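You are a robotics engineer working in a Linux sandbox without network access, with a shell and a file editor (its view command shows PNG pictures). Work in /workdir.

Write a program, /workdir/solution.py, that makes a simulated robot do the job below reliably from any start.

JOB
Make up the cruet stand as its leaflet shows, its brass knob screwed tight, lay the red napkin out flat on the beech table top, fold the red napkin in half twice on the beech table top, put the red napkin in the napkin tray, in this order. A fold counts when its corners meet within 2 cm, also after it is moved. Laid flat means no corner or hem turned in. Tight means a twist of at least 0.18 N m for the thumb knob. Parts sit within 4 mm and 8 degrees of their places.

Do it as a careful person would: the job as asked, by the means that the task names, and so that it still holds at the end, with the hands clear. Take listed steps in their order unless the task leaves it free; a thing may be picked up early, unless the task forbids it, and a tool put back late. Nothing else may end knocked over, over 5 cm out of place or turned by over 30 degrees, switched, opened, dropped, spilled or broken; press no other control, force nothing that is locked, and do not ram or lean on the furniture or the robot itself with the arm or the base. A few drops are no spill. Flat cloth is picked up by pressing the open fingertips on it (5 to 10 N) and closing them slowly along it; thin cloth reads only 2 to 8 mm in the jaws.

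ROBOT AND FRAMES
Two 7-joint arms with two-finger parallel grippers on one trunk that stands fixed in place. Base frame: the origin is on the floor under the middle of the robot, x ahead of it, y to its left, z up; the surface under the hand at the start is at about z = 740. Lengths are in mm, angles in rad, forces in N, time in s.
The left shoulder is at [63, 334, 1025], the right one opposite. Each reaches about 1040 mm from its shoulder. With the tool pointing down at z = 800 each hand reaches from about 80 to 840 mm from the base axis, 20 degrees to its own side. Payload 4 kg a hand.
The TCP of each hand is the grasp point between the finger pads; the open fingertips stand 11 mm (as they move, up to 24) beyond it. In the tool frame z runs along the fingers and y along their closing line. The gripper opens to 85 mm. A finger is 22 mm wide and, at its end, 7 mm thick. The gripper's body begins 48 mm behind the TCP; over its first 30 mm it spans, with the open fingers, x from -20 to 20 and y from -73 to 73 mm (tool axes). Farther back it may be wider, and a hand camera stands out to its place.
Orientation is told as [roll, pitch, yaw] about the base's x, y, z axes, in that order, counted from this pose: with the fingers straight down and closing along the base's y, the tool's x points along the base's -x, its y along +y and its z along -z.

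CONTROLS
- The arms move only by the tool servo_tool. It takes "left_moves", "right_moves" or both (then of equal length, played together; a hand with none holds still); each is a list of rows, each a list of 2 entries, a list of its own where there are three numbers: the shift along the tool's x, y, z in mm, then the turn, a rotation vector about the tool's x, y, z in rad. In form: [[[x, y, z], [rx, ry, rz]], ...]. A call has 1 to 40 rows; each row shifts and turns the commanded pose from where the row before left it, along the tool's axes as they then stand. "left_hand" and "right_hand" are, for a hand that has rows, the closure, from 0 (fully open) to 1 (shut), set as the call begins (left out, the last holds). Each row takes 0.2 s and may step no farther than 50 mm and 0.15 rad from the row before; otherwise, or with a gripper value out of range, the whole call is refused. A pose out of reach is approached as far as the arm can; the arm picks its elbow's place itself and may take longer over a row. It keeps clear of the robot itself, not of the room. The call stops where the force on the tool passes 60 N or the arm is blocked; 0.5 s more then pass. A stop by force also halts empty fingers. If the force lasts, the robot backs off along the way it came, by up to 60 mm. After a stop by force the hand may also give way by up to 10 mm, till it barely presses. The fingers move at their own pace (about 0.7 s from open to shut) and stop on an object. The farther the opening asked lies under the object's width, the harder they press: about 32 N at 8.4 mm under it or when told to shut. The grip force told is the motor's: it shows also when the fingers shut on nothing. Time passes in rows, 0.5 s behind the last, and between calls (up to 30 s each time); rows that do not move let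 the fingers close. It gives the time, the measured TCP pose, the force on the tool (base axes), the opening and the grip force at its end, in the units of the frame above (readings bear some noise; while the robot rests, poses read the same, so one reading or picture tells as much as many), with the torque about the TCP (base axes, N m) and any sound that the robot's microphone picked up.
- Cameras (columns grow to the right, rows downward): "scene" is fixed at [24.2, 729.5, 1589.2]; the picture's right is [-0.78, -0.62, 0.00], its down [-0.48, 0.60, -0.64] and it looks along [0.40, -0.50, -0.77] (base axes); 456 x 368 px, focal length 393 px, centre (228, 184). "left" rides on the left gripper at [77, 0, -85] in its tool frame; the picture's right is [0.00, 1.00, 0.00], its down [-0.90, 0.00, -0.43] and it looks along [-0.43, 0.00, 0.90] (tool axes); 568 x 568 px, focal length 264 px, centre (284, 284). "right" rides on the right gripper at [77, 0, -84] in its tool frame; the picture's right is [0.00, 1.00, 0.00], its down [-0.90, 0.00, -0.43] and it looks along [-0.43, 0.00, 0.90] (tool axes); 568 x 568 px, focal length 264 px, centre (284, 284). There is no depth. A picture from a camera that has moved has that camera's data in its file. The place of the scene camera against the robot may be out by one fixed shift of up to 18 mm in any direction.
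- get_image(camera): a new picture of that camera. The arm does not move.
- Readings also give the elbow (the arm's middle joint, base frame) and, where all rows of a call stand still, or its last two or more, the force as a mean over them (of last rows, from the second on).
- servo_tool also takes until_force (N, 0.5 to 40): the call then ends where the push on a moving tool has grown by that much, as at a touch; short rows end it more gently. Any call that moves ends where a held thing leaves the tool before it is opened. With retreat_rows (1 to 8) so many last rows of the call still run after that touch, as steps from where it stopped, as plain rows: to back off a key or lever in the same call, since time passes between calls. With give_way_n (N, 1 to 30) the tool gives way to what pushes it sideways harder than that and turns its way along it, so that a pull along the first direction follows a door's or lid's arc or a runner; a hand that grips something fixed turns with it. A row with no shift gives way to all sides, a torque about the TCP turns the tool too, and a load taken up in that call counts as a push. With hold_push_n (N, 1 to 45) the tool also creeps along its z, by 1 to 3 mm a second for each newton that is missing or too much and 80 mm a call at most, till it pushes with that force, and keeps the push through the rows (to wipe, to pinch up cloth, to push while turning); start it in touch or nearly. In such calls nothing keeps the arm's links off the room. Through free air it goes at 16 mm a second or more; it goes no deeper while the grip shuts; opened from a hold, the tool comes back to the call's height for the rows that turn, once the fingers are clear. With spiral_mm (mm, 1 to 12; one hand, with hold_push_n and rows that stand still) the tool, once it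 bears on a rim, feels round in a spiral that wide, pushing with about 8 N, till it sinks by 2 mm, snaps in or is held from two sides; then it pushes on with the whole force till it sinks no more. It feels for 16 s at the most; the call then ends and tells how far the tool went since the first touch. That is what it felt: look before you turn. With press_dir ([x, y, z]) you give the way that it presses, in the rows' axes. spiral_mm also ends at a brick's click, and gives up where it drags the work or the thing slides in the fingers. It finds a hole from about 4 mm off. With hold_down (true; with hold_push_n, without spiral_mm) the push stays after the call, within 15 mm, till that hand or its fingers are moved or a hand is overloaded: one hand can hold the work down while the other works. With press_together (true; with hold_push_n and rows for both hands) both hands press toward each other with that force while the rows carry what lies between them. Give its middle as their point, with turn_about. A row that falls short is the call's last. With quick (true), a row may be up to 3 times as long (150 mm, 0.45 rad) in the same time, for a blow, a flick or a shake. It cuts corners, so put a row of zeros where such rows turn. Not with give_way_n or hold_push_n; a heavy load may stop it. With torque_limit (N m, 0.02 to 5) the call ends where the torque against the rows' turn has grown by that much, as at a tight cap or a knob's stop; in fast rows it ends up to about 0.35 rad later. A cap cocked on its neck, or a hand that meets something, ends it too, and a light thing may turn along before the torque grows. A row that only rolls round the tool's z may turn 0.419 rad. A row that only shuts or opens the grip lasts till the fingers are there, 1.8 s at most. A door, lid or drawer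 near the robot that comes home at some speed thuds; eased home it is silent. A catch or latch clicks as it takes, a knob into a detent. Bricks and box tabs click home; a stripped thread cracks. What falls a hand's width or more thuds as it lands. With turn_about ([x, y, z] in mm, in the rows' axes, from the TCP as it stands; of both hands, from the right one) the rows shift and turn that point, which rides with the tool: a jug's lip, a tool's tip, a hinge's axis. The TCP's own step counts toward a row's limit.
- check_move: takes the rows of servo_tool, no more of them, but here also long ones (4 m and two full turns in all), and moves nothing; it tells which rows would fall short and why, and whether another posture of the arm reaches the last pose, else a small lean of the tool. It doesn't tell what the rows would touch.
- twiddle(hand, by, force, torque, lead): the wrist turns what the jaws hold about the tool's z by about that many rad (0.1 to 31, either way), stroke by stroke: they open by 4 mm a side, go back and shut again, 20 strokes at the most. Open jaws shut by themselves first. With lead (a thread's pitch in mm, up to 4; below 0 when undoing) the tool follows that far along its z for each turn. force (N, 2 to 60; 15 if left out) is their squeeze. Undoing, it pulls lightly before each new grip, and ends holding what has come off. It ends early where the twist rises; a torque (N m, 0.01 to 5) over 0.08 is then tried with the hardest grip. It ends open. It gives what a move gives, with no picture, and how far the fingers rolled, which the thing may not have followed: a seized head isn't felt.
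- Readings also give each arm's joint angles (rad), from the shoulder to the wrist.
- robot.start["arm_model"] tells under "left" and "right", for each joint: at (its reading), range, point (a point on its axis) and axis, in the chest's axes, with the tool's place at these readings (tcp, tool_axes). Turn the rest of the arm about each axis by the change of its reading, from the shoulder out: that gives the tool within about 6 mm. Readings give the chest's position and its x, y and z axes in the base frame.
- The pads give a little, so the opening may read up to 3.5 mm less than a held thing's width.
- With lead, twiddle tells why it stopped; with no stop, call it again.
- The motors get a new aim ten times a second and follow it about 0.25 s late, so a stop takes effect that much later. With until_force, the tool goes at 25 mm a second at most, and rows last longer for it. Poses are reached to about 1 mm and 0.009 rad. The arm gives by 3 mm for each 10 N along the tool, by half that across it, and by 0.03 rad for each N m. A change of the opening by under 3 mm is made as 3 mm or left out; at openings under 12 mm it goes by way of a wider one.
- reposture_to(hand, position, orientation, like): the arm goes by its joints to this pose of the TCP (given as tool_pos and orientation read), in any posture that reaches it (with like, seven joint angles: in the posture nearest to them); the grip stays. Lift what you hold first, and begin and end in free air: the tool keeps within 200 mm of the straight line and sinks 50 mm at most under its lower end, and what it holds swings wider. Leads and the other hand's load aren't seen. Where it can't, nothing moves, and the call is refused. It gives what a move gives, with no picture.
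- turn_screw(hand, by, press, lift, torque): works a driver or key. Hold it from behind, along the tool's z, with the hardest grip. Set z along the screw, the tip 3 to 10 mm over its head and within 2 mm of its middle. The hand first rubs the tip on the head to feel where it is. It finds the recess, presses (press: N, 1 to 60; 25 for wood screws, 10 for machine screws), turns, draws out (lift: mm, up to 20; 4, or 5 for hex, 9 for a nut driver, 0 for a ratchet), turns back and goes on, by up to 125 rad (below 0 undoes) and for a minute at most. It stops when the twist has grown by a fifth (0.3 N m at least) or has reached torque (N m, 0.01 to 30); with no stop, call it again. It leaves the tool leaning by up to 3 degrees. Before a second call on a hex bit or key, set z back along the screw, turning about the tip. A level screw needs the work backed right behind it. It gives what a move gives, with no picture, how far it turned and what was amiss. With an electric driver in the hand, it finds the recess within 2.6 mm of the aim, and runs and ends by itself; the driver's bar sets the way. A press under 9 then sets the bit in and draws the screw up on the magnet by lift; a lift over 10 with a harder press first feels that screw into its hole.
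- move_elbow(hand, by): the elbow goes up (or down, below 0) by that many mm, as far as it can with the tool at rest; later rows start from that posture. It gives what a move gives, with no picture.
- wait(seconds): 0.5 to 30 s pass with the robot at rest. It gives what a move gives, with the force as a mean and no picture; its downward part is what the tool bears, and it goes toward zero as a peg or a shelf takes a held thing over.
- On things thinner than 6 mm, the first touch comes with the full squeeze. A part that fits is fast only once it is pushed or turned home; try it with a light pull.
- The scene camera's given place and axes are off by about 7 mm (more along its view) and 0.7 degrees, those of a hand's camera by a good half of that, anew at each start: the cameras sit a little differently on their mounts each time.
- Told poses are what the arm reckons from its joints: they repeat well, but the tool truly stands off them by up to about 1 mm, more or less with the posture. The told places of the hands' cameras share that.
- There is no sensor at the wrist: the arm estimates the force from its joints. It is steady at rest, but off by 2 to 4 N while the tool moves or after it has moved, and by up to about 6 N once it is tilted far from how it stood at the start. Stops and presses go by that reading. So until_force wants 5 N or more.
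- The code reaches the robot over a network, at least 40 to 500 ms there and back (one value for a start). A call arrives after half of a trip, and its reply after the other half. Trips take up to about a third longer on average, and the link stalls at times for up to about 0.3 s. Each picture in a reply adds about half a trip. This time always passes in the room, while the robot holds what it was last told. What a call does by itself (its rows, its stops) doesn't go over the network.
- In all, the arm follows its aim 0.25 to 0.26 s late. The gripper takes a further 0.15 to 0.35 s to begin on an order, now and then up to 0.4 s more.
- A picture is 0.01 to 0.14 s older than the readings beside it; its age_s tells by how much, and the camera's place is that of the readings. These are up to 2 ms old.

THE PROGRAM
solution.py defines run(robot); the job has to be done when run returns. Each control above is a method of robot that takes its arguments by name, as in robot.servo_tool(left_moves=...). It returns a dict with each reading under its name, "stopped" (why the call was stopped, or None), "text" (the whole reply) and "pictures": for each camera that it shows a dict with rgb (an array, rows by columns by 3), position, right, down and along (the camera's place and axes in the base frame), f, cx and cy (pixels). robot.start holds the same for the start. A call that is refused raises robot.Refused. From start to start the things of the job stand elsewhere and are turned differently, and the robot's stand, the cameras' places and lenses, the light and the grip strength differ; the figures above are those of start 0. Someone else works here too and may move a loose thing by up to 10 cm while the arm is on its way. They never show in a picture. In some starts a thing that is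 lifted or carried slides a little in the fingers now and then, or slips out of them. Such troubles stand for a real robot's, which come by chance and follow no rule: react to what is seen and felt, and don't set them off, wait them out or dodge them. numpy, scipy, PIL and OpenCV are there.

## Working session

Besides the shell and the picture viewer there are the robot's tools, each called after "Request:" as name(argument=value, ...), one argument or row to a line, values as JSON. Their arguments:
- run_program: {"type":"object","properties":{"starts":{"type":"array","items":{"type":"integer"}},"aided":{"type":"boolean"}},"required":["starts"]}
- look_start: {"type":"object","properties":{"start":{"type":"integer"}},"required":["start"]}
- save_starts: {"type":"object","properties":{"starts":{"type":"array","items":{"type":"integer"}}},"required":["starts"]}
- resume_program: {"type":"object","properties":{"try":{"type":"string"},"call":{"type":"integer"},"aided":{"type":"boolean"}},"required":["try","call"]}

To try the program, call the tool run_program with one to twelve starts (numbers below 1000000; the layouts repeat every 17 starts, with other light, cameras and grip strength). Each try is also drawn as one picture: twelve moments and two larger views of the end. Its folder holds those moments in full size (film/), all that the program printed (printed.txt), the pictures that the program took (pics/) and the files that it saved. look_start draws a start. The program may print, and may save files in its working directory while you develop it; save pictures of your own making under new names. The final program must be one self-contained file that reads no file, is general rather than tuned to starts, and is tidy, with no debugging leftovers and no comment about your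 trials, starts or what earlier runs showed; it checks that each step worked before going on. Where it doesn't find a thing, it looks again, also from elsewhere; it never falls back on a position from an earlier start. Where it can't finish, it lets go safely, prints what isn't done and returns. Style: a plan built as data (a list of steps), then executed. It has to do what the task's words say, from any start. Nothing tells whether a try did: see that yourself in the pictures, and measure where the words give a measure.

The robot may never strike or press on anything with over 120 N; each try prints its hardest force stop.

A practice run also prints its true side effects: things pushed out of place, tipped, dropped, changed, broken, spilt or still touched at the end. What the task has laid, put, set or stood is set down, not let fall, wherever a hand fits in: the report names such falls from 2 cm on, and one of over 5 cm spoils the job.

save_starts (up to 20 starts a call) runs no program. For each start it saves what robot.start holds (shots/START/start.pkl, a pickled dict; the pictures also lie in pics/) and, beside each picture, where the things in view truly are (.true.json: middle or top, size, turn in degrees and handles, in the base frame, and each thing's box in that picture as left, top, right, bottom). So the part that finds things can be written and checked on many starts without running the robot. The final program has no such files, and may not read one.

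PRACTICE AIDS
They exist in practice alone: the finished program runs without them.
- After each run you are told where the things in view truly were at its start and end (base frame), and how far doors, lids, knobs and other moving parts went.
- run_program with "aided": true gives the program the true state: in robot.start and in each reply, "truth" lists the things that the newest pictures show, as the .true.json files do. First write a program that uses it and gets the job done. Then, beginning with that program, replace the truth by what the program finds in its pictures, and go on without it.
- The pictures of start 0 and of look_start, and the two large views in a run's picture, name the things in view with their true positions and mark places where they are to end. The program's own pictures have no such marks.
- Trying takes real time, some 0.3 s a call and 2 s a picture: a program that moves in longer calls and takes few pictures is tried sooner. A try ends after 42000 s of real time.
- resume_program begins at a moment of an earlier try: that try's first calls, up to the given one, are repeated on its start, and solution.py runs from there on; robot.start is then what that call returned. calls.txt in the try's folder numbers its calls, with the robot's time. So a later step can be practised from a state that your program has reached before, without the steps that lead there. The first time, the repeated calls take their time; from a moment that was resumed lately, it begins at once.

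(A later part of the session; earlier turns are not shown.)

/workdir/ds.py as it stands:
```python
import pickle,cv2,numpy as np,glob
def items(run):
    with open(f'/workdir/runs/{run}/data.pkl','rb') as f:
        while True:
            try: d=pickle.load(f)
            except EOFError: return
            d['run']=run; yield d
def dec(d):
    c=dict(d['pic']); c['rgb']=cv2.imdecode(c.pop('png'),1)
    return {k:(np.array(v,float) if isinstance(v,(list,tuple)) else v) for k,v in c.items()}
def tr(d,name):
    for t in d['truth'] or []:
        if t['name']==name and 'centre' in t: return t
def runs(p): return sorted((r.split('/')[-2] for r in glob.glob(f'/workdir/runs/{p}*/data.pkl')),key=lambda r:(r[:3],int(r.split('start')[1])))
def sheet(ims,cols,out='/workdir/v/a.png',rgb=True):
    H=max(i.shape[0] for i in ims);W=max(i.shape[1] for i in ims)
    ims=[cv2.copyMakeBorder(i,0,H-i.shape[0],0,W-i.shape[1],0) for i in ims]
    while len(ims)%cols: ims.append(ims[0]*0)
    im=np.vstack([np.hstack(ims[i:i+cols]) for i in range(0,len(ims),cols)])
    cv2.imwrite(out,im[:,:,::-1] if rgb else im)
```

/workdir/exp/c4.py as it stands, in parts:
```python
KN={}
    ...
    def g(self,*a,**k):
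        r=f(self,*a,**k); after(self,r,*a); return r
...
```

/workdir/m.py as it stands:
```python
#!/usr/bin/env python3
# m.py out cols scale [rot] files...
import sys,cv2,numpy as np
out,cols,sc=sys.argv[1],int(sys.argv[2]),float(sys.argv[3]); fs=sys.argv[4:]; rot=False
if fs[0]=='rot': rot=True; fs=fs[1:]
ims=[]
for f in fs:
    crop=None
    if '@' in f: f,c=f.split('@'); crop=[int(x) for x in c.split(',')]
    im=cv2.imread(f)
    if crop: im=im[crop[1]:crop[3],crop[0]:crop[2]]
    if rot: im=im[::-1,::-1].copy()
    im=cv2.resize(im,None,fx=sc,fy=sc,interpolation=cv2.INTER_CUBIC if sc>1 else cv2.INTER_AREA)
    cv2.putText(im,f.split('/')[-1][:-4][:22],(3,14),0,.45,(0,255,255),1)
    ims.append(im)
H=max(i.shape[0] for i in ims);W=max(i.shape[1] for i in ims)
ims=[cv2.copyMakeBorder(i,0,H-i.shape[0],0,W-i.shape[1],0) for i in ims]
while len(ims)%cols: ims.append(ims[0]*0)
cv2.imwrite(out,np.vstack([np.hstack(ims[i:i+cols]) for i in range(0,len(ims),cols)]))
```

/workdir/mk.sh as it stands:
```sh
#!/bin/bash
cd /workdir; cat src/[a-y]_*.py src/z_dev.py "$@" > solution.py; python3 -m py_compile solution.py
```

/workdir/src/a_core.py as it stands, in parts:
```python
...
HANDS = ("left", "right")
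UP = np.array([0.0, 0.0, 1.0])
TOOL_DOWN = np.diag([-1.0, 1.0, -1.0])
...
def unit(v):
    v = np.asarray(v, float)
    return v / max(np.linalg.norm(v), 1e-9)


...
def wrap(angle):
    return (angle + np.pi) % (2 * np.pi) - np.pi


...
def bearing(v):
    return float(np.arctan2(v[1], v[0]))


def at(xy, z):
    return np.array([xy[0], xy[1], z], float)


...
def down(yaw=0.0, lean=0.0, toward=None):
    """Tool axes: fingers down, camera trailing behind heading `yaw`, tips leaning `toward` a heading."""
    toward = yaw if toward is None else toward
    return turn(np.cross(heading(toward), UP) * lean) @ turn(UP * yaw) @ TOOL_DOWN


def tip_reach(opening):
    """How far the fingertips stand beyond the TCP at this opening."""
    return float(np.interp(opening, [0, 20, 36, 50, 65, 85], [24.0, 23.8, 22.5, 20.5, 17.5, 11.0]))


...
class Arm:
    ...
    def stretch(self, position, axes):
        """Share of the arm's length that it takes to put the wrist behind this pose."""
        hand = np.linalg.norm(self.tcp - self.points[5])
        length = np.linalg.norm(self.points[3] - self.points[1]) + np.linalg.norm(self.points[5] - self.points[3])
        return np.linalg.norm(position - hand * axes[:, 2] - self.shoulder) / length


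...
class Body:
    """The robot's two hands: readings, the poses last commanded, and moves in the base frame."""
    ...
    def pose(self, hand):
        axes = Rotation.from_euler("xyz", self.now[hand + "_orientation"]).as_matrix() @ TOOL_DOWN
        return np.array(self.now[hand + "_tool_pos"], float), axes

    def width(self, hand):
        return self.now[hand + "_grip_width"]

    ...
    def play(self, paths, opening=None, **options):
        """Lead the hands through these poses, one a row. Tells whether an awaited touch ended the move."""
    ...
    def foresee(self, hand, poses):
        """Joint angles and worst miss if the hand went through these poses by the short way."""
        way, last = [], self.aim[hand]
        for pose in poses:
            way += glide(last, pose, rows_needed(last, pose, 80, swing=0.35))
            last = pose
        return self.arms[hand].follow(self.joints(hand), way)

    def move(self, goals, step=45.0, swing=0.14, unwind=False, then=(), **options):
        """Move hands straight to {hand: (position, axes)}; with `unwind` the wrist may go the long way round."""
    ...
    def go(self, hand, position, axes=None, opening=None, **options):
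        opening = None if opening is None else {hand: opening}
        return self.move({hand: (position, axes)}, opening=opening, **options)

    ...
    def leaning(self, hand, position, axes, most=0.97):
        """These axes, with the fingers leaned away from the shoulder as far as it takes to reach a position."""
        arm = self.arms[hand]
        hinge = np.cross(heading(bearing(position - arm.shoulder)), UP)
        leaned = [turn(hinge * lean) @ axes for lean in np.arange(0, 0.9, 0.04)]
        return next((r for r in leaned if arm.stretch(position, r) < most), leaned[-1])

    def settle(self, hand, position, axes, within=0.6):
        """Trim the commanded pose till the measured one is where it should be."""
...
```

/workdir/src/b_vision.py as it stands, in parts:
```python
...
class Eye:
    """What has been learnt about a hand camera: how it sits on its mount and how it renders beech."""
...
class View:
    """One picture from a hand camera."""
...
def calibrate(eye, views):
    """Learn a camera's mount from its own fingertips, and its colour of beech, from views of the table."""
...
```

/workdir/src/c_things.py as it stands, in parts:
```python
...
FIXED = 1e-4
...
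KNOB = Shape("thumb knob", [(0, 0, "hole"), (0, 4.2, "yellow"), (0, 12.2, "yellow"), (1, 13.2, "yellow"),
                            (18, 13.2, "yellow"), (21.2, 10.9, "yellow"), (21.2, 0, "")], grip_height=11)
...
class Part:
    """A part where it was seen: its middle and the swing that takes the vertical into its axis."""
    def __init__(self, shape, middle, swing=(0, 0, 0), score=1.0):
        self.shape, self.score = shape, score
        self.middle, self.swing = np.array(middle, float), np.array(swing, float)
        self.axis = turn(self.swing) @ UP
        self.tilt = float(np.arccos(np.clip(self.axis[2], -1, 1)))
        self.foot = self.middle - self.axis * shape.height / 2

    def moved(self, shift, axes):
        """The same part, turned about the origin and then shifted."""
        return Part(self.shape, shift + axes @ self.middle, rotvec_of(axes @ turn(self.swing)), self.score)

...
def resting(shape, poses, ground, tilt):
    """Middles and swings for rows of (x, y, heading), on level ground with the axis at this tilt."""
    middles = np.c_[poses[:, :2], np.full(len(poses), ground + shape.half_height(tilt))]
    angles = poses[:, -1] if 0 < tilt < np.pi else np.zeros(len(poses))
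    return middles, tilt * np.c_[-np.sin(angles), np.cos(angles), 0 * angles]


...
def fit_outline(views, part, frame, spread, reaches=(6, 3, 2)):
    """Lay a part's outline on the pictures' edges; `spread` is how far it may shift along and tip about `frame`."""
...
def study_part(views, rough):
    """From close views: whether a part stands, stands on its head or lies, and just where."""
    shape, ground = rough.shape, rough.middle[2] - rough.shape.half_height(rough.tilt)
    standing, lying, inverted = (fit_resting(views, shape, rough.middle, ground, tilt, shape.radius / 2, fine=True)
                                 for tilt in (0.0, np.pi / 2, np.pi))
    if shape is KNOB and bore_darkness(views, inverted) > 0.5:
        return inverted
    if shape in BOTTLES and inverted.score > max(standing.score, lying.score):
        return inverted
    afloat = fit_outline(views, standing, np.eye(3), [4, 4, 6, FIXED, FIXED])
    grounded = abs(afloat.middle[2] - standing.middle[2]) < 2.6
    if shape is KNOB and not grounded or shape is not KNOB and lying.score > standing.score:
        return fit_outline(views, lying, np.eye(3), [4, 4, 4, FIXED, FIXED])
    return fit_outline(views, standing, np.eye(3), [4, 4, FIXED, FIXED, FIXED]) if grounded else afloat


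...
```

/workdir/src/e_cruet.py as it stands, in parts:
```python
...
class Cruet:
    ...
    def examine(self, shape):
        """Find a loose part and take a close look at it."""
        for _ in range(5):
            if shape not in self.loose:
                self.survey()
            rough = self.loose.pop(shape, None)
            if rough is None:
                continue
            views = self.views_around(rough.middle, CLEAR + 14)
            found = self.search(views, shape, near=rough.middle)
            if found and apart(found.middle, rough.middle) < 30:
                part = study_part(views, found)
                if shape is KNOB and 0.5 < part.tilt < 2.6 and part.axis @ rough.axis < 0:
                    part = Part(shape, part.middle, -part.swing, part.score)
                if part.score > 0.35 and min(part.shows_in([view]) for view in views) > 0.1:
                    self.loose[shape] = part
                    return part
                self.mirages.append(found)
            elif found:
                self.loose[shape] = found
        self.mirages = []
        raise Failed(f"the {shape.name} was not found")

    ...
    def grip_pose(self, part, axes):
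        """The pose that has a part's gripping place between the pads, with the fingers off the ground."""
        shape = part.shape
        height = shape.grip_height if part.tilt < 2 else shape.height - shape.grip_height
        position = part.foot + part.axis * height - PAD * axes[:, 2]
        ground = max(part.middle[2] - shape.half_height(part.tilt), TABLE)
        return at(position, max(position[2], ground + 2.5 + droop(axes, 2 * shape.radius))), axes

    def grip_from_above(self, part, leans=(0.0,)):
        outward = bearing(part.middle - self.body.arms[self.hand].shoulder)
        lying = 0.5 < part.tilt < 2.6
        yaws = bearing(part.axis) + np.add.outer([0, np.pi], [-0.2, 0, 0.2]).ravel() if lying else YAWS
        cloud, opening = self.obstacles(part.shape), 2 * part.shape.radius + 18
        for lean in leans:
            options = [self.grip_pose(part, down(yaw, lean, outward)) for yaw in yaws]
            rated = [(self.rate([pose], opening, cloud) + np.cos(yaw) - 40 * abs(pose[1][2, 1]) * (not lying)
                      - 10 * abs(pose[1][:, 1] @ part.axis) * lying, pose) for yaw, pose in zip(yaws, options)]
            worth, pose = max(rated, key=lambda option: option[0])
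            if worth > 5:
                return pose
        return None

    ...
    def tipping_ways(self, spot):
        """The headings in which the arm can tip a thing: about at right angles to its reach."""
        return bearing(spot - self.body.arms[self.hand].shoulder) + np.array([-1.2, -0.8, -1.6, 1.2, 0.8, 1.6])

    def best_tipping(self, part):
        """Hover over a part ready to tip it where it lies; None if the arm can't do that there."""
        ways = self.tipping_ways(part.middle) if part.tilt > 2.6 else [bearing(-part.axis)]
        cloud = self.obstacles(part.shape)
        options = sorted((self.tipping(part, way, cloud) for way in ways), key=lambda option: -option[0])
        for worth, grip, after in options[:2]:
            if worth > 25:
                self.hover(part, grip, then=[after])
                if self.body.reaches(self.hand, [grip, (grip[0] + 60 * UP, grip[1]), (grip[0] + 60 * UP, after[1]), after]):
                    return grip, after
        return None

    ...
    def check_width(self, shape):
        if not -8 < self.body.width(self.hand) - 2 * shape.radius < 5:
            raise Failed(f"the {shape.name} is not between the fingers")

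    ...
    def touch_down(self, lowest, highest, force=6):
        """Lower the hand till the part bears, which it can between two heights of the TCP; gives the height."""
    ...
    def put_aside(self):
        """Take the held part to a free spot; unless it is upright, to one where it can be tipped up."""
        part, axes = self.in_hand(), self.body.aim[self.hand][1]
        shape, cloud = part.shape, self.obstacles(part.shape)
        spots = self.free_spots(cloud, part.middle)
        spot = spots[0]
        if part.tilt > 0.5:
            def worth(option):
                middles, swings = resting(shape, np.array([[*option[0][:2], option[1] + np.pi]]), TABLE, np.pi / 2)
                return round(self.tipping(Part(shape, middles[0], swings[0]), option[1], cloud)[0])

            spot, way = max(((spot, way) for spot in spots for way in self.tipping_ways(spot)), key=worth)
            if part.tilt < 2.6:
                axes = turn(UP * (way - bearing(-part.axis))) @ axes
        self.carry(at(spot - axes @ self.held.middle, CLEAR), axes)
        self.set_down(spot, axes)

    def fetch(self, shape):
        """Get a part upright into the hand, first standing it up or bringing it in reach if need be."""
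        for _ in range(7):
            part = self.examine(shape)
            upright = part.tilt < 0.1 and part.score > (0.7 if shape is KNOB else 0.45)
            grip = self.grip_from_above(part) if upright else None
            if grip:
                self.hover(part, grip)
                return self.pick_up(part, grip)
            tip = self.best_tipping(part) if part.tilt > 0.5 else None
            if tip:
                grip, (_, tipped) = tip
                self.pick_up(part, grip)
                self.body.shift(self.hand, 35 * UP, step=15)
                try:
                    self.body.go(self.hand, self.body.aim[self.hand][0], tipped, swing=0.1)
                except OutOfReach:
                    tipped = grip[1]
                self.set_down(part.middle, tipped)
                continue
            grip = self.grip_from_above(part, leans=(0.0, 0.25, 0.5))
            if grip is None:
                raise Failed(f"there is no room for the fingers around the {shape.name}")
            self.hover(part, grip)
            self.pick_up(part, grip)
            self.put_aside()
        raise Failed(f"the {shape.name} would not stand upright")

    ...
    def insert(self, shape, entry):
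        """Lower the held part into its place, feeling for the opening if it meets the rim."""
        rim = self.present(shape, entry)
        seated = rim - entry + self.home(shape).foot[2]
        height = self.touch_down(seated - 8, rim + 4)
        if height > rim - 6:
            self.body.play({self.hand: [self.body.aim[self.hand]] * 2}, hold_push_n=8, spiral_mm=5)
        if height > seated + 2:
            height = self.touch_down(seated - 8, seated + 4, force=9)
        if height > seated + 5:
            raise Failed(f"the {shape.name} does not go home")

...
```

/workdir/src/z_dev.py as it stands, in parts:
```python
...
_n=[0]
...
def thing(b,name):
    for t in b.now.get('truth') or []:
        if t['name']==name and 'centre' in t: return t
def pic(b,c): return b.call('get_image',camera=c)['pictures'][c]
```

Request:
run_program(
  starts=[10,9,12],
  aided=true,
)

```text
start 10: the program ran to its end; ended at 795 s after 351 calls; force stops 0; side effects: none; picture: runs/022_start10/film.png
truly, at the start (base frame, mm): cruet stand middle [633.0, 317.0, 803.0], turned -4.0 degrees; handle post middle [464.0, 329.0, 796.0], turned -92.0 degrees; salt shaker middle [339.0, 191.0, 778.0], turned -53.0 degrees; pepper shaker middle [556.0, 151.0, 778.0], turned -170.0 degrees; sesame oil cruet middle [529.0, 69.0, 784.0], turned -12.0 degrees; rice vinegar cruet middle [448.0, 1.0, 784.0], turned 9.0 degrees; thumb knob middle [353.0, 390.0, 751.0], turned -68.0 degrees; red napkin middle [722.0, -320.0, 770.0], its own corners [[682.0, -197.0, 759.0], [629.0, -377.0, 756.0], [782.0, -439.0, 757.0], [809.0, -262.0, 757.0]], 32% lying open; beech table top top [648.0, -50.0, 740.0], turned -90.0 degrees; napkin tray top [458.0, -370.0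, 745.0], turned -90.0 degrees; napkin tray middle [458.0, -370.0, 754.0], turned -90.0 degrees; peg board middle [434.0, 330.0, 755.0], turned -92.0 degrees; linen basket middle [721.0, -321.0, 758.0], turned -100.0 degrees; leaflet middle [869.0, 173.0, 873.0], turned -87.0 degrees
truly, at the end (base frame, mm): cruet stand middle [632.0, 345.0, 803.0], turned -6.0 degrees; handle post middle [632.0, 345.0, 810.0], turned -86.0 degrees; salt shaker middle [589.0, 310.0, 790.0], turned -22.0 degrees; pepper shaker middle [667.0, 303.0, 790.0], turned -42.0 degrees; sesame oil cruet middle [597.0, 389.0, 796.0], turned -79.0 degrees; rice vinegar cruet middle [675.0, 381.0, 796.0], turned -133.0 degrees; thumb knob middle [632.0, 345.0, 865.0], turned -51.0 degrees; red napkin middle [722.0, -320.0, 770.0], its own corners [[682.0, -197.0, 759.0], [629.0, -377.0, 756.0], [782.0, -439.0, 757.0], [809.0, -262.0, 757.0]], 32% lying open; beech table top top [648.0, -50.0, 740.0], turned -90.0 degrees; napkin tray top [458.0, -370.0, 745.0], turned -90.0 degrees; peg board middle [434.0, 330.0, 755.0], turned -92.0 degrees; leaflet middle [869.0, 173.0, 873.0], turned -87.0 degrees; napkin tray middle [458.0, -370.0, 754.0], turned -90.0 degrees; splash collar middle [423.0, -665.0, 753.0], turned -90.0 degrees
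done

start 9: the program ran to its end; ended at 258 s after 126 calls; force stops 0; side effects: none; picture: runs/022_start9/film.png
truly, at the start (base frame, mm): cruet stand middle [713.0, 286.0, 803.0], turned -107.0 degrees; handle post middle [474.0, 369.0, 796.0], turned -90.0 degrees; salt shaker middle [661.0, 56.0, 778.0], turned -145.0 degrees; pepper shaker middle [393.0, 155.0, 778.0], turned 102.0 degrees; sesame oil cruet middle [511.0, 15.0, 784.0], turned -92.0 degrees; rice vinegar cruet middle [544.0, 281.0, 784.0], turned -110.0 degrees; thumb knob middle [389.0, 411.0, 756.0], turned -48.0 degrees; red napkin middle [860.0, -357.0, 770.0], its own corners [[746.0, -296.0, 759.0], [832.0, -462.0, 756.0], [985.0, -403.0, 757.0], [883.0, -255.0, 757.0]], 32% lying open; beech table top top [698.0, -50.0, 740.0], turned -90.0 degrees; napkin tray top [508.0, -370.0, 745.0], turned -90.0 degrees; napkin tray middle [508.0, -370.0, 754.0], turned -90.0 degrees; peg board middle [444.0, 369.0, 755.0], turned -90.0 degrees; leaflet middle [928.0, 187.0, 873.0], turned -88.0 degrees
truly, at the end (base frame, mm): cruet stand middle [713.0, 286.0, 803.0], turned -107.0 degrees; handle post middle [712.0, 285.0, 810.0], turned -90.0 degrees; salt shaker middle [661.0, 56.0, 778.0], turned -145.0 degrees; pepper shaker middle [393.0, 155.0, 778.0], turned 102.0 degrees; sesame oil cruet middle [511.0, 15.0, 784.0], turned -92.0 degrees; rice vinegar cruet middle [544.0, 281.0, 784.0], turned -110.0 degrees; thumb knob middle [389.0, 412.0, 756.0], turned -46.0 degrees; red napkin middle [860.0, -357.0, 770.0], its own corners [[746.0, -296.0, 759.0], [832.0, -462.0, 756.0], [985.0, -403.0, 757.0], [883.0, -255.0, 757.0]], 32% lying open; beech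 table top top [698.0, -50.0, 740.0], turned -90.0 degrees; napkin tray top [508.0, -370.0, 745.0], turned -90.0 degrees; peg board middle [446.0, 369.0, 755.0], turned -91.0 degrees; napkin tray middle [508.0, -370.0, 754.0], turned -90.0 degrees; brass thumb nut middle [533.0, 731.0, 748.0], turned -90.0 degrees; splash collar middle [473.0, -665.0, 753.0], turned -90.0 degrees
retry knob : the thumb knob is not between the fingers
retry knob : the thumb knob is not between the fingers
retry knob : there is no room for the fingers around the thumb knob
GAVE UP knob

start 12: the program ran to its end; ended at 774 s after 325 calls; force stops 0; side effects: none; picture: runs/022_start12/film.png
truly, at the start (base frame, mm): cruet stand middle [590.0, 251.0, 803.0], turned -155.0 degrees; handle post middle [467.0, 420.0, 796.0], turned -74.0 degrees; salt shaker middle [394.0, 246.0, 778.0], turned 158.0 degrees; pepper shaker middle [336.0, 480.0, 778.0], turned 87.0 degrees; sesame oil cruet middle [319.0, 317.0, 784.0], turned 26.0 degrees; rice vinegar cruet middle [383.0, 64.0, 784.0], turned -24.0 degrees; thumb knob middle [335.0, 191.0, 751.0], turned 137.0 degrees; red napkin middle [719.0, -308.0, 770.0], its own corners [[713.0, -179.0, 759.0], [615.0, -338.0, 756.0], [746.0, -439.0, 757.0], [819.0, -275.0, 757.0]], 32% lying open; beech table top top [598.0, 0.0, 740.0], turned -90.0 degrees; napkin tray top [408.0, -320.0, 745.0], turned -90.0 degrees; napkin tray middle [408.0, -320.0, 754.0], turned -90.0 degrees; linen basket middle [718.0, -309.0, 758.0], turned -115.0 degrees; peg board middle [438.0, 412.0, 755.0], turned -74.0 degrees
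truly, at the end (base frame, mm): cruet stand middle [592.0, 355.0, 803.0], turned -155.0 degrees; handle post middle [592.0, 355.0, 810.0], turned -74.0 degrees; salt shaker middle [611.0, 408.0, 790.0], turned 37.0 degrees; pepper shaker middle [539.0, 374.0, 790.0], turned 65.0 degrees; sesame oil cruet middle [643.0, 336.0, 796.0], turned -40.0 degrees; rice vinegar cruet middle [572.0, 304.0, 796.0], turned 51.0 degrees; thumb knob middle [592.0, 355.0, 865.0], turned 117.0 degrees; red napkin middle [719.0, -308.0, 770.0], its own corners [[713.0, -179.0, 759.0], [615.0, -338.0, 756.0], [746.0, -439.0, 757.0], [819.0, -275.0, 757.0]], 32% lying open; beech table top top [598.0, 0.0, 740.0], turned -90.0 degrees; napkin tray top [408.0, -320.0, 745.0], turned -90.0 degrees; peg board middle [438.0, 412.0, 755.0], turned -74.0 degrees; leaflet middle [816.0, 255.0, 873.0], turned -95.0 degrees; napkin tray middle [408.0, -320.0, 754.0], turned -90.0 degrees; splash collar middle [373.0, -615.0, 753.0], turned -90.0 degrees
retry sesame oil cruet : the sesame oil cruet does not go home
done
```

```bash
cd /workdir; grep -n "STEP\|FAILED\|EXAM\|SURV" runs/022_start9/log.txt | cut -c1-160 | tail -16; grep -B5 -m1 "FAILED" runs/022_start9/log.txt | cut -c1-200; echo; grep -B12 -m1 "FAILED" runs/022_start12/log.txt | grep -v "pic left" | cut -c1-220
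python3 - <<'EOF'
import sys; sys.path.insert(0,'/workdir')
from ds import *
ims=[]
L=list(items('022_start9'))
import re
log=open('/workdir/runs/022_start9/log.txt').read().split('\n')
i=[k for k,l in enumerate(log) if 'EXAM thumb' in l][0]
ns=[int(re.match(r'#(\d+)',l).group(1)) for l in log[i-6:i+9] if 'pic left' in l]
for d in L:
    if d['n'] in ns:
        c=dec(d); t=np.array(tr(d,'thumb knob')['centre']); v=t-c['position']
        u=int(c['cx']+c['f']*(v@c['right'])/(v@c['along'])); w=int(c['cy']+c['f']*(v@c['down'])/(v@c['along']))
        im=cv2.copyMakeBorder(c['rgb'],90,90,90,90,0)[w:w+180,u:u+180]
        ims.append(cv2.resize(im,None,fx=1.6,fy=1.6,interpolation=cv2.INTER_CUBIC))
sheet(ims,4)
print(tr(L[-1],'thumb knob'))
EOF
```

```text
1:== STEP survey
20:    SURV rice 1 t0 0.71 sesa 1 t0 0.59 pepp 0 t0 0.61 salt 1 t0 0.78 hand 2 t0 0.76 thum 6 t0 0.77
21:== STEP post
28:    EXAM handle post [474.4 368.3 796. ] tilt 0 axis [-0.  0.  1.] score 0.91 err [ 0.4 -0.7 -0. ] true tilt 0
54:== STEP knob
61:    EXAM thumb knob [389.4 410.2 753.1] tilt 90 axis [-0.92  0.4  -0.  ] score 0.38 err [ 0.4 -0.8 -2.9] true tilt 32
68:!! FAILED knob the thumb knob is not between the fingers
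74:== STEP knob
94:    SURV rice 2 t0 0.70 sesa 2 t0 0.61 pepp 1 t0 0.61 salt 1 t0 0.80 thum 6 t0 0.76
101:    EXAM thumb knob [390.2 410.5 756. ] tilt 90 axis [-0.85  0.53 -0.  ] score 0.42 err [ 0.2 -1.5  0. ] true tilt 32
109:!! FAILED knob the thumb knob is not between the fingers
115:== STEP knob
132:    SURV rice 2 t0 0.72 sesa 2 t0 0.53 pepp 1 t0 0.66 salt 2 t0 0.79 thum 6 t0 0.78
139:    EXAM thumb knob [390.5 410.7 754.7] tilt 90 axis [-0.93  0.36 -0.  ] score 0.37 err [ 1.5 -1.3 -1.3] true tilt 32
140:!! FAILED knob there is no room for the fingers around the thumb knob
#55 119.0 servo L5 [390.0, 411.9, 914.1] [0.0, 0.0, -0.62] q[2.1, -0.4, 0.9, -1.8] F[-2, 2, 1] w45.1 g0.0  [1s] 
#56 125.8 servo L8 [389.7, 412.4, 765.9] [0.0, 0.0, -0.62] q[2.2, -0.9, 0.5, -1.4] F[-1, 1, 1] w45.1 g0.1  [4s] 
#57 126.9 servo L1 [389.2, 410.8, 765.9] [0.0, 0.0, -0.62] q[2.2, -0.9, 0.5, -1.4] F[-1, 2, 0] w45.1 g0.0  [1s] 
#58   pic left [[746.0, -296.0, 759.0], [832.0, -462.0, 756.0], [985.0, -403.0, 757.0], [883.0, -255.0, 757.0]] 0.32
#59 129.1 servo L1 [389.0, 410.8, 766.0] [0.0, 0.0, -0.62] q[2.2, -0.9, 0.5, -1.4] F[-1, 2, 0] w31.4 g28.4  [2s] 
!! FAILED knob the thumb knob is not between the fingers

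#149 436.0 servo L1 [319.0, 316.8, 800.1] [0.0, 0.0, 0.26] q[2.4, 0.8, 0.4, 2.0] F[0, -2, 1] w35.2 g38.3  [2s] 
#150 437.3 servo L3 [318.9, 316.3, 825.3] [0.0, 0.0, 0.26] q[2.4, 0.7, 0.5, 2.1] F[0, -1, 0] w35.2 g38.4  [2s] 
#151 438.9 servo L3 [319.5, 316.9, 951.2] [-0.0, 0.0, 0.26] q[2.2, 0.2, 1.0, 2.6] F[0, -2, 1] w35.2 g38.7  [2s] 
#152 443.2 servo L17 [640.4, 233.3, 950.9] [-0.0, 0.0, 2.62] q[1.1, 0.2, 1.3, 0.2] F[-1, -3, 0] w35.2 g38.5  [5s] 
#154 449.5 servo L6 [639.7, 233.3, 830.5] [0.0, -0.0, 2.62] q[1.2, 0.2, 1.1, 0.2] F[0, -1, 1] w35.2 g38.8  [7s] 
#155 450.4 servo L1 [640.7, 232.1, 831.8] [0.0, -0.0, 2.62] q[1.2, 0.2, 1.1, 0.2] F[0, -1, 0] w35.2 g38.2  [1s] 
    AIM sesame oil cruet miss(tool) [0.5 1.3] hand err [-0.2  0.1 -6.2] stand err [-0.3  1. ] score 0.67
#157 452.3 servo L1 [640.6, 232.3, 817.8] [0.0, -0.0, 2.62] q[1.2, 0.2, 1.0, 0.2] F[0, -1, 2] w35.2 g38.5 stopped in row 1 (left hand): the force on the tool changed by as much as w [2s] 
#158 453.6 servo L1 [640.5, 232.3, 817.8] [0.0, -0.0, 2.62] q[1.2, 0.2, 1.0, 0.2] F[0, -1, 3] w35.2 g38.5 stopped in row 1 (left hand): the force on the tool changed by as much as w [2s] 
#159 454.8 servo L1 [640.4, 232.2, 817.8] [0.0, -0.0, 2.62] q[1.2, 0.2, 1.0, 0.2] F[0, -2, 1] w35.2 g38.8 stopped in row 1 (left hand): the force on the tool changed by as much as w [2s] 
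!! FAILED sesame oil cruet the sesame oil cruet does not go home
{'name': 'thumb knob', 'centre': [389.0, 412.0, 756.0], 'size': [28.0, 28.0, 22.0], 'yaw': -46.0, 'tilt': 32, 'foot_top_z': [736.0, 776.0]}
```

View /workdir/v/a.png

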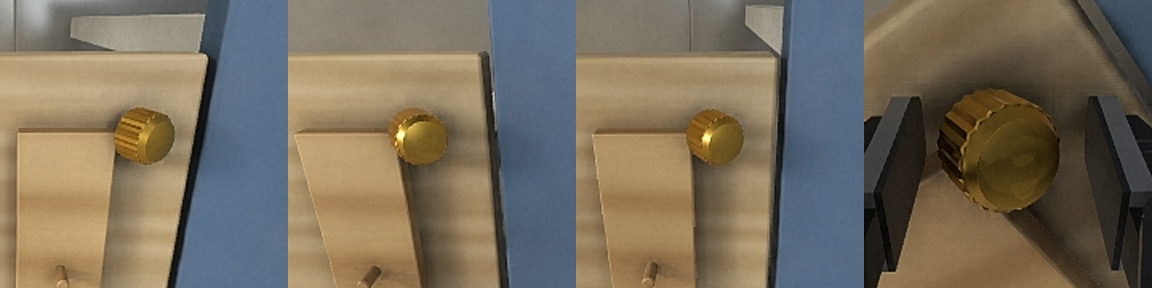

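```bash
cd /workdir && cat > /tmp/sub.py <<'EOF'
def sub(path, old, new, n=1):
    path='/workdir/'+path
    s=open(path).read(); assert s.count(old)>=1,(path,old); open(path,'w').write(s.replace(old,new,n))
EOF
python3 - <<'EOF'
import sys; sys.path.insert(0,'/tmp')
from sub import sub
C='src/c_things.py'; E='src/e_cruet.py'
sub(C,'''    if shape is KNOB and not grounded or shape is not KNOB and lying.score > standing.score:
        return fit_outline(views, lying, np.eye(3), [4, 4, 4, FIXED, FIXED])
    return''','''    if shape is KNOB and (not grounded or afloat.score < 0.7):
        middles, swings = resting(shape, np.c_[np.tile(afloat.middle[:2], (8, 1)), np.arange(8) * np.pi / 4], ground, 0.55)
        guesses = [standing, lying, *(Part(shape, middle, swing) for middle, swing in zip(middles, swings))]
        return max((fit_outline(views, guess, np.eye(3), [4, 4, 3, 0.1, 0.1], (4, 2)) for guess in guesses),
                   key=lambda part: part.score)
    if shape is not KNOB and lying.score > standing.score:
        return fit_outline(views, lying, np.eye(3), [4, 4, 4, FIXED, FIXED])
    return''')
sub(C,'''        self.foot = self.middle''','''        self.toppled, self.inverted = self.tilt > 1.1, self.tilt > 2.3
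        self.foot = self.middle''')
sub(E,'if shape is KNOB and 0.5 < part.tilt < 2.6 and part.axis','if shape is KNOB and part.toppled and not part.inverted and part.axis')
sub(E,'height = shape.grip_height if part.tilt < 2 else shape.height - shape.grip_height','height = shape.height - shape.grip_height if part.inverted else shape.grip_height')
sub(E,'''    def grip_from_above(self, part, leans=(0.0,)):
''','''    def grip_from_above(self, part, leans=(0.0,), rises=(0.0,)):
''')
sub(E,'lying = 0.5 < part.tilt < 2.6\n','lying = 0.3 < part.tilt < 2.8\n')
sub(E,'''        for lean in leans:
            options = [self.grip_pose(part, down(yaw, lean, outward)) for yaw in yaws]
''','''        for lean, rise in itertools.product(leans, rises):
            options = [self.grip_pose(part.moved(UP * rise, np.eye(3)), down(yaw, lean, outward)) for yaw in yaws]
''')
sub(E,'self.tipping_ways(part.middle) if part.tilt > 2.6 else','self.tipping_ways(part.middle) if part.inverted else')
sub(E,'if not -8 < self.body.width(self.hand) - 2 * shape.radius < 5:','if not -8 < self.body.width(self.hand) - 2 * shape.radius < 9:')
sub(E,'''        if part.tilt > 0.5:
            def worth''','''        if part.toppled:
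            def worth''')
sub(E,'            if part.tilt < 2.6:\n','            if not part.inverted:\n')
sub(E,'self.best_tipping(part) if part.tilt > 0.5 else None','self.best_tipping(part) if part.toppled else None')
sub(E,'leans=(0.0, 0.25, 0.5))','leans=(0.0, 0.25, 0.5), rises=(0, 5, 10))')
sub(E,'''        if height > rim - 6:
            self.body.play({self.hand: [self.body.aim[self.hand]] * 2}, hold_push_n=8, spiral_mm=5)
        if height > seated + 2:
            height = self.touch_down(seated - 8, seated + 4, force=9)
        if height > seated + 5:
''','''        if height > seated + 3:
            self.body.play({self.hand: [self.body.aim[self.hand]] * 2}, hold_push_n=8, spiral_mm=5)
            height = self.touch_down(seated - 8, seated + 4, force=9)
        if height > seated + 22:
''')
EOF
cat > /tmp/t20.py <<'EOF'
import sys,re,time; sys.path.insert(0,'/workdir')
from ds import *
exec(open('/workdir/src/a_core.py').read()+open('/workdir/src/b_vision.py').read()+open('/workdir/src/c_things.py').read())
def mk(d,eye):
    n=d['now']; h=d['cam']; R=Rotation.from_euler('xyz',n[h+'_orientation']).as_matrix()@TOOL_DOWN
    return View(dec(d),eye,(np.array(n[h+'_tool_pos']),R),n[h+'_grip_width'])
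for run in ('022_start9','020_start4','022_start12'):
    L=list(items(run)); eye=Eye(); calibrate(eye,[mk(d,eye) for d in L[:4]])
    log=open(f'/workdir/runs/{run}/log.txt').read().split('\n')
    for i in [k for k,l in enumerate(log) if 'EXAM thumb' in l]:
        ns=[int(re.match(r'#(\d+)',l).group(1)) for l in log[i-8:i] if 'pic left' in l][-3:]
        D=[d for d in L if d['n'] in ns]; V=[mk(d,eye) for d in D]; t=tr(D[-1],'thumb knob')
        t0=time.time(); p=study_part(V,Part(KNOB,at(np.array(t['centre'])+2,750.6)))
        print(run,np.round(p.middle-t['centre'],1),round(np.degrees(p.tilt)),np.round(p.axis,2),round(p.score,2),'true',t['tilt'],round(time.time()-t0,1))
EOF
python3 /tmp/t20.py
```

```text
022_start9 [ 0.2 -1.3  0.3] 32 [0.01 0.53 0.85] 0.84 true 32 0.5
022_start9 [ 1.1 -1.4  0.1] 34 [0.03 0.55 0.83] 0.83 true 32 0.5
022_start9 [ 1.9 -1.7 -0.3] 35 [0.04 0.57 0.82] 0.84 true 32 0.5
020_start4 [-0.6 -2.  -0.2] 30 [0.01 0.5  0.86] 0.79 true 30 0.6
020_start4 [-0.8 -0.9 -0.4] 0 [ 0. -0.  1.] 0.92 true 0 0.3
022_start12 [-0.8  0.6 -0.4] 0 [-0. -0.  1.] 0.92 true 0 0.3
```

```bash
cd /workdir
cat > exp/cl.py <<'EOF'
# dev cloth helpers
def nap(b):
    t=thing(b,'red napkin')
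    if t: KN['red napkin']=t
    return KN.get('red napkin')
def corners(b): return np.array(nap(b)['own_corners'])
def ortho(p,c,half=260,mm=1.0,z=741):
    n=int(2*half/mm); g=(np.arange(n)-n/2+.5)*mm
    P=np.stack([c[0]-g[:,None]+0*g[None],c[1]-g[None]+0*g[:,None],np.full((n,n),z)],-1)-np.array(p['position'])
    d=P@np.array(p['along']); u=p['cx']-.5+p['f']*(P@np.array(p['right']))/d; v=p['cy']-.5+p['f']*(P@np.array(p['down']))/d
    return cv2.remap(np.ascontiguousarray(p['rgb']),u.astype(np.float32),v.astype(np.float32),cv2.INTER_CUBIC)
_s=[0]
def save(im,name):
    _s[0]+=1; cv2.imwrite(f's{_s[0]:02d}_{name}.png',im[:,:,::-1])
def snap(b,name,cam='scene',c=(520,60)):
    p=pic(b,cam); im=p['rgb']
    if cam=='scene':
        v=at(c,830)-p['position']; u=int(p['cx']+p['f']*(v@p['right'])/(v@p['along'])); w=int(p['cy']+p['f']*(v@p['down'])/(v@p['along']))
        im=cv2.resize(cv2.copyMakeBorder(im,130,130,130,130,0)[w:w+260,u:u+260],(520,520),interpolation=cv2.INTER_CUBIC)
    save(im,name)
def park(b,h):
    s=1 if h=='left' else -1
    return at([400,s*400],1080),down(0)
def top(b,name,c,h='right'):
    o='left' if h=='right' else 'right'
    p=np.array([min(c[0]-10,600),c[1],1075.0])
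    b.move({x:(at(b.aim[x][0],max(b.aim[x][0][2],930)),b.leaning(x,at(b.aim[x][0],max(b.aim[x][0][2],930)),b.aim[x][1])) for x in HANDS})
    b.move({o:park(b,o)},unwind=True); b.go(h,p,b.leaning(h,p,down(0)),opening=85,unwind=True)
    q=pic(b,h); im=ortho(q,c); C=corners(b)
    for i,k in enumerate(C):
        u=(int(260+c[1]-k[1]),int(260+c[0]-k[0])); cv2.circle(im,u,3,(0,255,255),-1); cv2.putText(im,str(i),(u[0]+4,u[1]-4),0,.5,(0,255,255),1)
    cv2.putText(im,f"{name} {nap(b)['lies_open']}",(4,510),0,.5,(0,255,0),1)
    save(im,name); print(name,'call',_n[0],'open',nap(b)['lies_open'],C.astype(int).tolist(),'sides',[int(np.linalg.norm(C[i]-C[i-1])) for i in range(4)],'diag',[int(np.linalg.norm(C[i]-C[i+2])) for i in (0,1)])
    return C
def tips(p,R,op=0):
    return np.array(p,float)-R[:,2]*tip_reach(op)+UP*11*abs(R[2,0])
def paxes(b,h,p,closing,prefer=None):
    best=None
    for yaw in (closing+np.pi/2,closing-np.pi/2):
        for lean in sorted(np.arange(-0.7,0.71,0.05),key=abs):
            R=down(yaw,lean)
            if b.arms[h].stretch(tips(at(p,800),R),R)<0.97: break
        q=b.foresee(h,[(tips(at(p,760),R),R)])[0]
        cost=max(abs(wrap(q[6]))-2.2,0)*3+(0 if prefer is None else -np.cos(yaw-prefer))+(lean<-0.5)*3
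        if best is None or cost<best[0]: best=(cost,R)
    return best[1]
def pinch(b,pts,R,op=48,F=6,z=741):
    b.move({h:(tips(at(p,860),R[h],op),b.leaning(h,tips(at(p,860),R[h],op),R[h],0.985)) for h,p in pts.items()},opening={h:op for h in pts},unwind=True)
    b.move({h:(tips(at(p,z+8),R[h],op),R[h]) for h,p in pts.items()},step=30)
    for h,p in pts.items(): b.settle(h,tips(at(p,z+8),R[h],op),R[h],1.0)
    b.play({h:[b.aim[h]]*6 for h in pts},hold_push_n=F)
    b.play({h:[b.aim[h]]*3 for h in pts},{h:0 for h in pts},hold_push_n=F)
    for h in pts: b.aim[h]=b.pose(h)
    print('pinched',[(h,b.width(h)) for h in pts])
def unpinch(b,hs,op=48,F=5):
    b.play({h:[b.aim[h]]*5 for h in hs},hold_push_n=F)
    b.play({h:[b.aim[h]]*3 for h in hs},{h:op for h in hs},hold_push_n=F)
    for h in hs: b.aim[h]=b.pose(h)
def rise(b,hs,by,step=20): b.move({h:(b.aim[h][0]+UP*by,None) for h in hs},step=step)
def both(b,x,yc,z,sep,Y,lean=0,**k):
    G={}
    for h,s in zip(HANDS,(1,-1)):
        R=down(Y[h],lean,0); p=np.array([x,yc+s*sep/2,z]); R=b.leaning(h,p-24*R[:,2],R,0.98); G[h]=(p-24*R[:,2],R)
    return b.move(G,**k)
def tipsep(b): return float(np.linalg.norm((b.pose('left')[0]+24*b.pose('left')[1][:,2])-(b.pose('right')[0]+24*b.pose('right')[1][:,2])))
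def yaw_of(R): return bearing(R[:,1])-np.pi/2
EOF
cat > exp/f1.py <<'EOF'
def run(robot):
    b=Body(robot); c=(500,50)
    top(b,'begin',c)
EOF
./mk.sh exp/cl.py exp/f1.py; tail -3 runs/011_start0/calls.txt; cat exp/e7.py exp/e8.py exp/e9.py exp/e10.py | head -60
```

```text
80 194.8 s servo_tool
81 200.1 s servo_tool
82 200.4 s get_image
def run(robot):
    b=Body(robot); T=np.array([648,100,740.]); pic(b,'right'); C=corners(b); c=np.array(thing(b,'red napkin')['centre'])
    ctr=T+[-130,-10,0]
    b.go('right',[450,-150,1000])
    e=unit(at(C[1]-C[2],0))
    Y=pinch2(b,{'left':C[1]-e*18+np.array([12,0,0]),'right':C[2]+e*28+np.array([12,0,0])},bearing(e)+np.pi/2,op=32)
    lay4(b,ctr,Y)
    park(b,'left'); top_view(b,'right',ctr,1060)
def run(robot):
    b=Body(robot); T=np.array([648,100,740.]); pic(b,'right'); C=corners(b); c=np.array(thing(b,'red napkin')['centre'])
    ctr=T+[-140,-5,0]
    b.go('right',[450,-150,1000])
    e=unit(at(C[0]-C[3],0))
    Y=pinch2(b,{'left':C[0]-e*24-np.array([8,0,0]),'right':C[3]+e*20-np.array([8,0,0])},bearing(e)+np.pi/2,op=32)
    lay5(b,ctr,Y)
    park(b,'left'); top_view(b,'right',ctr,1060)
def run(robot):
    global DEV_LOG
    b=Body(robot); pic(b,'right'); C=corners(b); h='right'; DEV_LOG=False
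    def P(u,v): return (C[2]*(1-v)+C[1]*v)*(1-u)+(C[3]*(1-v)+C[0]*v)*u
    tests=[(1,.2,-10,0,32,6,0),(1,.5,-10,0,32,9,0),(1,.8,-10,0,32,6,1),(0,.2,10,0,45,6,0),(0,.5,10,0,45,9,0),(0,.8,10,0,45,6,1),
           (.85,.35,0,0,24,6,0),(.85,.65,0,0,24,9,1),(.2,.35,0,0,60,6,0),(.2,.65,0,0,32,4,0),(.3,.5,0,0,32,14,0)]
    for u,v,dx,yaw,op,F,slow in tests:
        p=P(u,v)+[dx,0,0]
        b.go(h,at(p,800),down(yaw),opening=op); b.go(h,at(p,772)); b.go(h,at(p,750),until_force=6); z0=b.pose(h)[0][2]
        b.play({h:[b.aim[h]]*3},hold_push_n=F); z1=b.pose(h)[0][2]; f1=b.force(h)[2]
        t=b.now['time_s']; ws=[]
        for w in (list(np.arange(op-8,8,-8))+[0] if slow else [0]):
            b.jaws(h,w,rows=2,hold_push_n=F); ws.append(b.width(h))
        t=b.now['time_s']-t; w=b.width(h); g=b.now[h+'_grip_force']; z2=b.pose(h)[0][2]; aim=b.aim[h][0]
        b.shift(h,[0,0,14]); pic(b,h)
        log((u,v,op,F,slow),'z',z0,z1,z2,'f',f1,'t',round(t,1),ws,g,'lifted',b.width(h),b.now[h+'_grip_force'])
        b.go(h,at(p,z2+1)); b.jaws(h,op); b.shift(h,[0,0,30])
    top_view(b,'right',[500,90],1060)
def run(robot):
    b=Body(robot); pic(b,'right'); C=corners(b)
    b.go('right',[450,-150,1000])
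    e=unit(at(C[1]-C[2],0)); n=np.array([1.,0,0])
    ov={'left':6,'right':11}
    pts={'left':C[1]-e*26+n*(ov['left']-11),'right':C[2]+e*26+n*(ov['right']-11)}
    R={h:down(np.pi) for h in HANDS}
    pinch3(b,pts,R)
    end={'left':C[0]-e*40-n*(-11+ov['left'])*0,'right':C[3]+e*40}
    st={h:b.aim[h][0].copy() for h in HANDS}
    def P(h,t):
        s=(1-np.cos(np.pi*t))/2
        return at(st[h]+(at(end[h],0)-at(st[h],0))*s, 768+110*np.sin(np.pi*t)+4*t)
    b.play({h:[(P(h,t),R[h]) for t in np.linspace(0,.5,13)[1:]] for h in HANDS}); pic(b,'left'); pic(b,'right')
    b.play({h:[(P(h,t),R[h]) for t in np.linspace(.5,1,13)[1:]] for h in HANDS}); pic(b,'left'); pic(b,'right')
    b.play({h:[b.aim[h]] for h in HANDS},{h:40 for h in HANDS})
    b.move({h:(b.aim[h][0]+[0,0,80],None) for h in HANDS})
    park(b,'left'); closeup(b,'right',[590,100],940)
```

Request:
resume_program(
  try="011_start0",
  call=82,
  aided=true,
)

```text
start 0: the program crashed; ended at 204 s after 4 calls; force stops 0; side effects: none; picture: runs/023_start0/film.png
truly, at the start (base frame, mm): cruet stand middle [625.0, 358.0, 803.0], turned -108.0 degrees; handle post middle [487.0, 543.0, 796.0], turned -90.0 degrees; salt shaker middle [344.0, 370.0, 778.0], turned -42.0 degrees; pepper shaker middle [376.0, 288.0, 778.0], turned 62.0 degrees; sesame oil cruet middle [481.0, 378.0, 784.0], turned -110.0 degrees; rice vinegar cruet middle [376.0, 443.0, 784.0], turned -11.0 degrees; thumb knob middle [441.0, 585.0, 751.0], turned -153.0 degrees; red napkin middle [765.0, -213.0, 770.0], its own corners [[749.0, -84.0, 759.0], [663.0, -251.0, 756.0], [801.0, -341.0, 757.0], [862.0, -172.0, 757.0]], 32% lying open; beech table top top [648.0, 100.0, 740.0], turned -90.0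 degrees; napkin tray top [458.0, -220.0, 745.0], turned -90.0 degrees; napkin tray middle [458.0, -220.0, 754.0], turned -90.0 degrees; peg board middle [457.0, 543.0, 755.0], turned -90.0 degrees; leaflet middle [848.0, 332.0, 873.0], turned -89.0 degrees
truly, at the end (base frame, mm): cruet stand middle [625.0, 358.0, 803.0], turned -108.0 degrees; handle post middle [487.0, 543.0, 796.0], turned -90.0 degrees; salt shaker middle [344.0, 370.0, 778.0], turned -42.0 degrees; pepper shaker middle [376.0, 288.0, 778.0], turned 62.0 degrees; sesame oil cruet middle [481.0, 378.0, 784.0], turned -110.0 degrees; rice vinegar cruet middle [376.0, 443.0, 784.0], turned -11.0 degrees; thumb knob middle [441.0, 585.0, 751.0], turned -153.0 degrees; red napkin middle [503.0, 92.0, 745.0], its own corners [[645.0, 264.0, 741.0], [368.0, 227.0, 742.0], [372.0, -65.0, 741.0], [647.0, -43.0, 741.0]], 84% lying open; beech table top top [648.0, 100.0, 740.0], turned -90.0 degrees; napkin tray top [458.0, -220.0, 745.0], turned -90.0 degrees; peg board middle [457.0, 543.0, 755.0], turned -90.0 degrees; napkin tray middle [458.0, -220.0, 754.0], turned -90.0 degrees
Traceback (most recent call last):
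  File "solution.py", line 1514, in run
    top(b,'begin',c)
    ~~~^^^^^^^^^^^^^
  File "solution.py", line 1474, in top
    q=pic(b,h); im=ortho(q,c); C=corners(b)
                                 ~~~~~~~^^^
  File "solution.py", line 1451, in corners
    def corners(b): return np.array(nap(b)['own_corners'])
                                    ~~~^^^
  File "solution.py", line 1449, in nap
    if t: KN['red napkin']=t
          ^^
NameError: name 'KN' is not defined
```

```bash
cd /workdir && sed -i '1a KN={}' exp/cl.py && cat > exp/f1.py <<'EOF'
def run(robot):
    b=Body(robot); c=(500,70)
    C=top(b,'begin',c)
    e=unit(at(C[1]-C[2],0)); n=np.array([e[1],-e[0],0])
    pts={'left':C[1]-e*34+n*8,'right':C[2]+e*34+n*8}
    R={h:paxes(b,h,pts[h],bearing(e),np.pi) for h in HANDS}; Y={h:round(yaw_of(R[h])/np.pi)*np.pi for h in HANDS}
    pinch(b,pts,R); snap(b,'pinched','left')
    sep=tipsep(b); yc=70
    both(b,420,yc,900,sep-10,Y,step=25); both(b,560,yc,1085,sep-10,Y,step=30); snap(b,'up')
    both(b,560,yc,1085,sep+80,Y,step=10,until_force=5); s=tipsep(b); print('sep',sep,s); s-=12; snap(b,'taut')
    both(b,730,yc,1060,s,Y,step=25); snap(b,'far')
    both(b,640,yc,980,s,Y,step=20); both(b,480,yc,810,s,Y,step=20); both(b,400,yc,765,s,Y,step=20); both(b,360,yc,749,s,Y,step=10); snap(b,'laid','left')
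    unpinch(b,HANDS); snap(b,'opened','left')
    rise(b,HANDS,60)
    top(b,'end',c)
EOF
./mk.sh exp/cl.py exp/f1.py; cat > sh.sh <<'EOF'
#!/bin/bash
# sh.sh run cols scale : montage of s??_*.png of the latest (or given) run
cd /workdir; r=${3:-$(ls -d runs/* | tail -1)}; python3 m.py v/a.png ${1:-4} ${2:-0.7} $r/s[0-9]*.png
EOF
chmod +x sh.sh
```

```text
(no output)
```

Request:
resume_program(
  try="011_start0",
  call=82,
  aided=true,
)

```text
start 0: the program ran to its end; ended at 260 s after 31 calls; force stops 0; side effects: none; picture: runs/024_start0/film.png
truly, at the start (base frame, mm): cruet stand middle [625.0, 358.0, 803.0], turned -108.0 degrees; handle post middle [487.0, 543.0, 796.0], turned -90.0 degrees; salt shaker middle [344.0, 370.0, 778.0], turned -42.0 degrees; pepper shaker middle [376.0, 288.0, 778.0], turned 62.0 degrees; sesame oil cruet middle [481.0, 378.0, 784.0], turned -110.0 degrees; rice vinegar cruet middle [376.0, 443.0, 784.0], turned -11.0 degrees; thumb knob middle [441.0, 585.0, 751.0], turned -153.0 degrees; red napkin middle [765.0, -213.0, 770.0], its own corners [[749.0, -84.0, 759.0], [663.0, -251.0, 756.0], [801.0, -341.0, 757.0], [862.0, -172.0, 757.0]], 32% lying open; beech table top top [648.0, 100.0, 740.0], turned -90.0 degrees; napkin tray top [458.0, -220.0, 745.0], turned -90.0 degrees; napkin tray middle [458.0, -220.0, 754.0], turned -90.0 degrees; peg board middle [457.0, 543.0, 755.0], turned -90.0 degrees; leaflet middle [848.0, 332.0, 873.0], turned -89.0 degrees
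truly, at the end (base frame, mm): cruet stand middle [625.0, 358.0, 803.0], turned -108.0 degrees; handle post middle [487.0, 543.0, 796.0], turned -90.0 degrees; salt shaker middle [344.0, 370.0, 778.0], turned -42.0 degrees; pepper shaker middle [376.0, 288.0, 778.0], turned 62.0 degrees; sesame oil cruet middle [481.0, 378.0, 784.0], turned -110.0 degrees; rice vinegar cruet middle [376.0, 443.0, 784.0], turned -11.0 degrees; thumb knob middle [441.0, 585.0, 751.0], turned -153.0 degrees; red napkin middle [508.0, 74.0, 742.0], its own corners [[672.0, 238.0, 741.0], [378.0, 204.0, 741.0], [346.0, -61.0, 741.0], [661.0, -79.0, 741.0]], 95% lying open; beech table top top [648.0, 100.0, 740.0], turned -90.0 degrees; napkin tray top [458.0, -220.0, 745.0], turned -90.0 degrees; peg board middle [457.0, 543.0, 755.0], turned -90.0 degrees; napkin tray middle [458.0, -220.0, 754.0], turned -90.0 degrees
begin call 4 open 0.84 [[645, 264, 741], [368, 227, 742], [372, -65, 741], [647, -43, 741]] sides [307, 279, 292, 275] diag [427, 388]
pinched [('left', 2.3), ('right', 2.3)]
sep 220.95542593242064 219.9379198139973
end call 31 open 0.95 [[672, 238, 741], [378, 204, 741], [346, -61, 741], [661, -79, 741]] sides [317, 295, 266, 315] diag [442, 400]
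```

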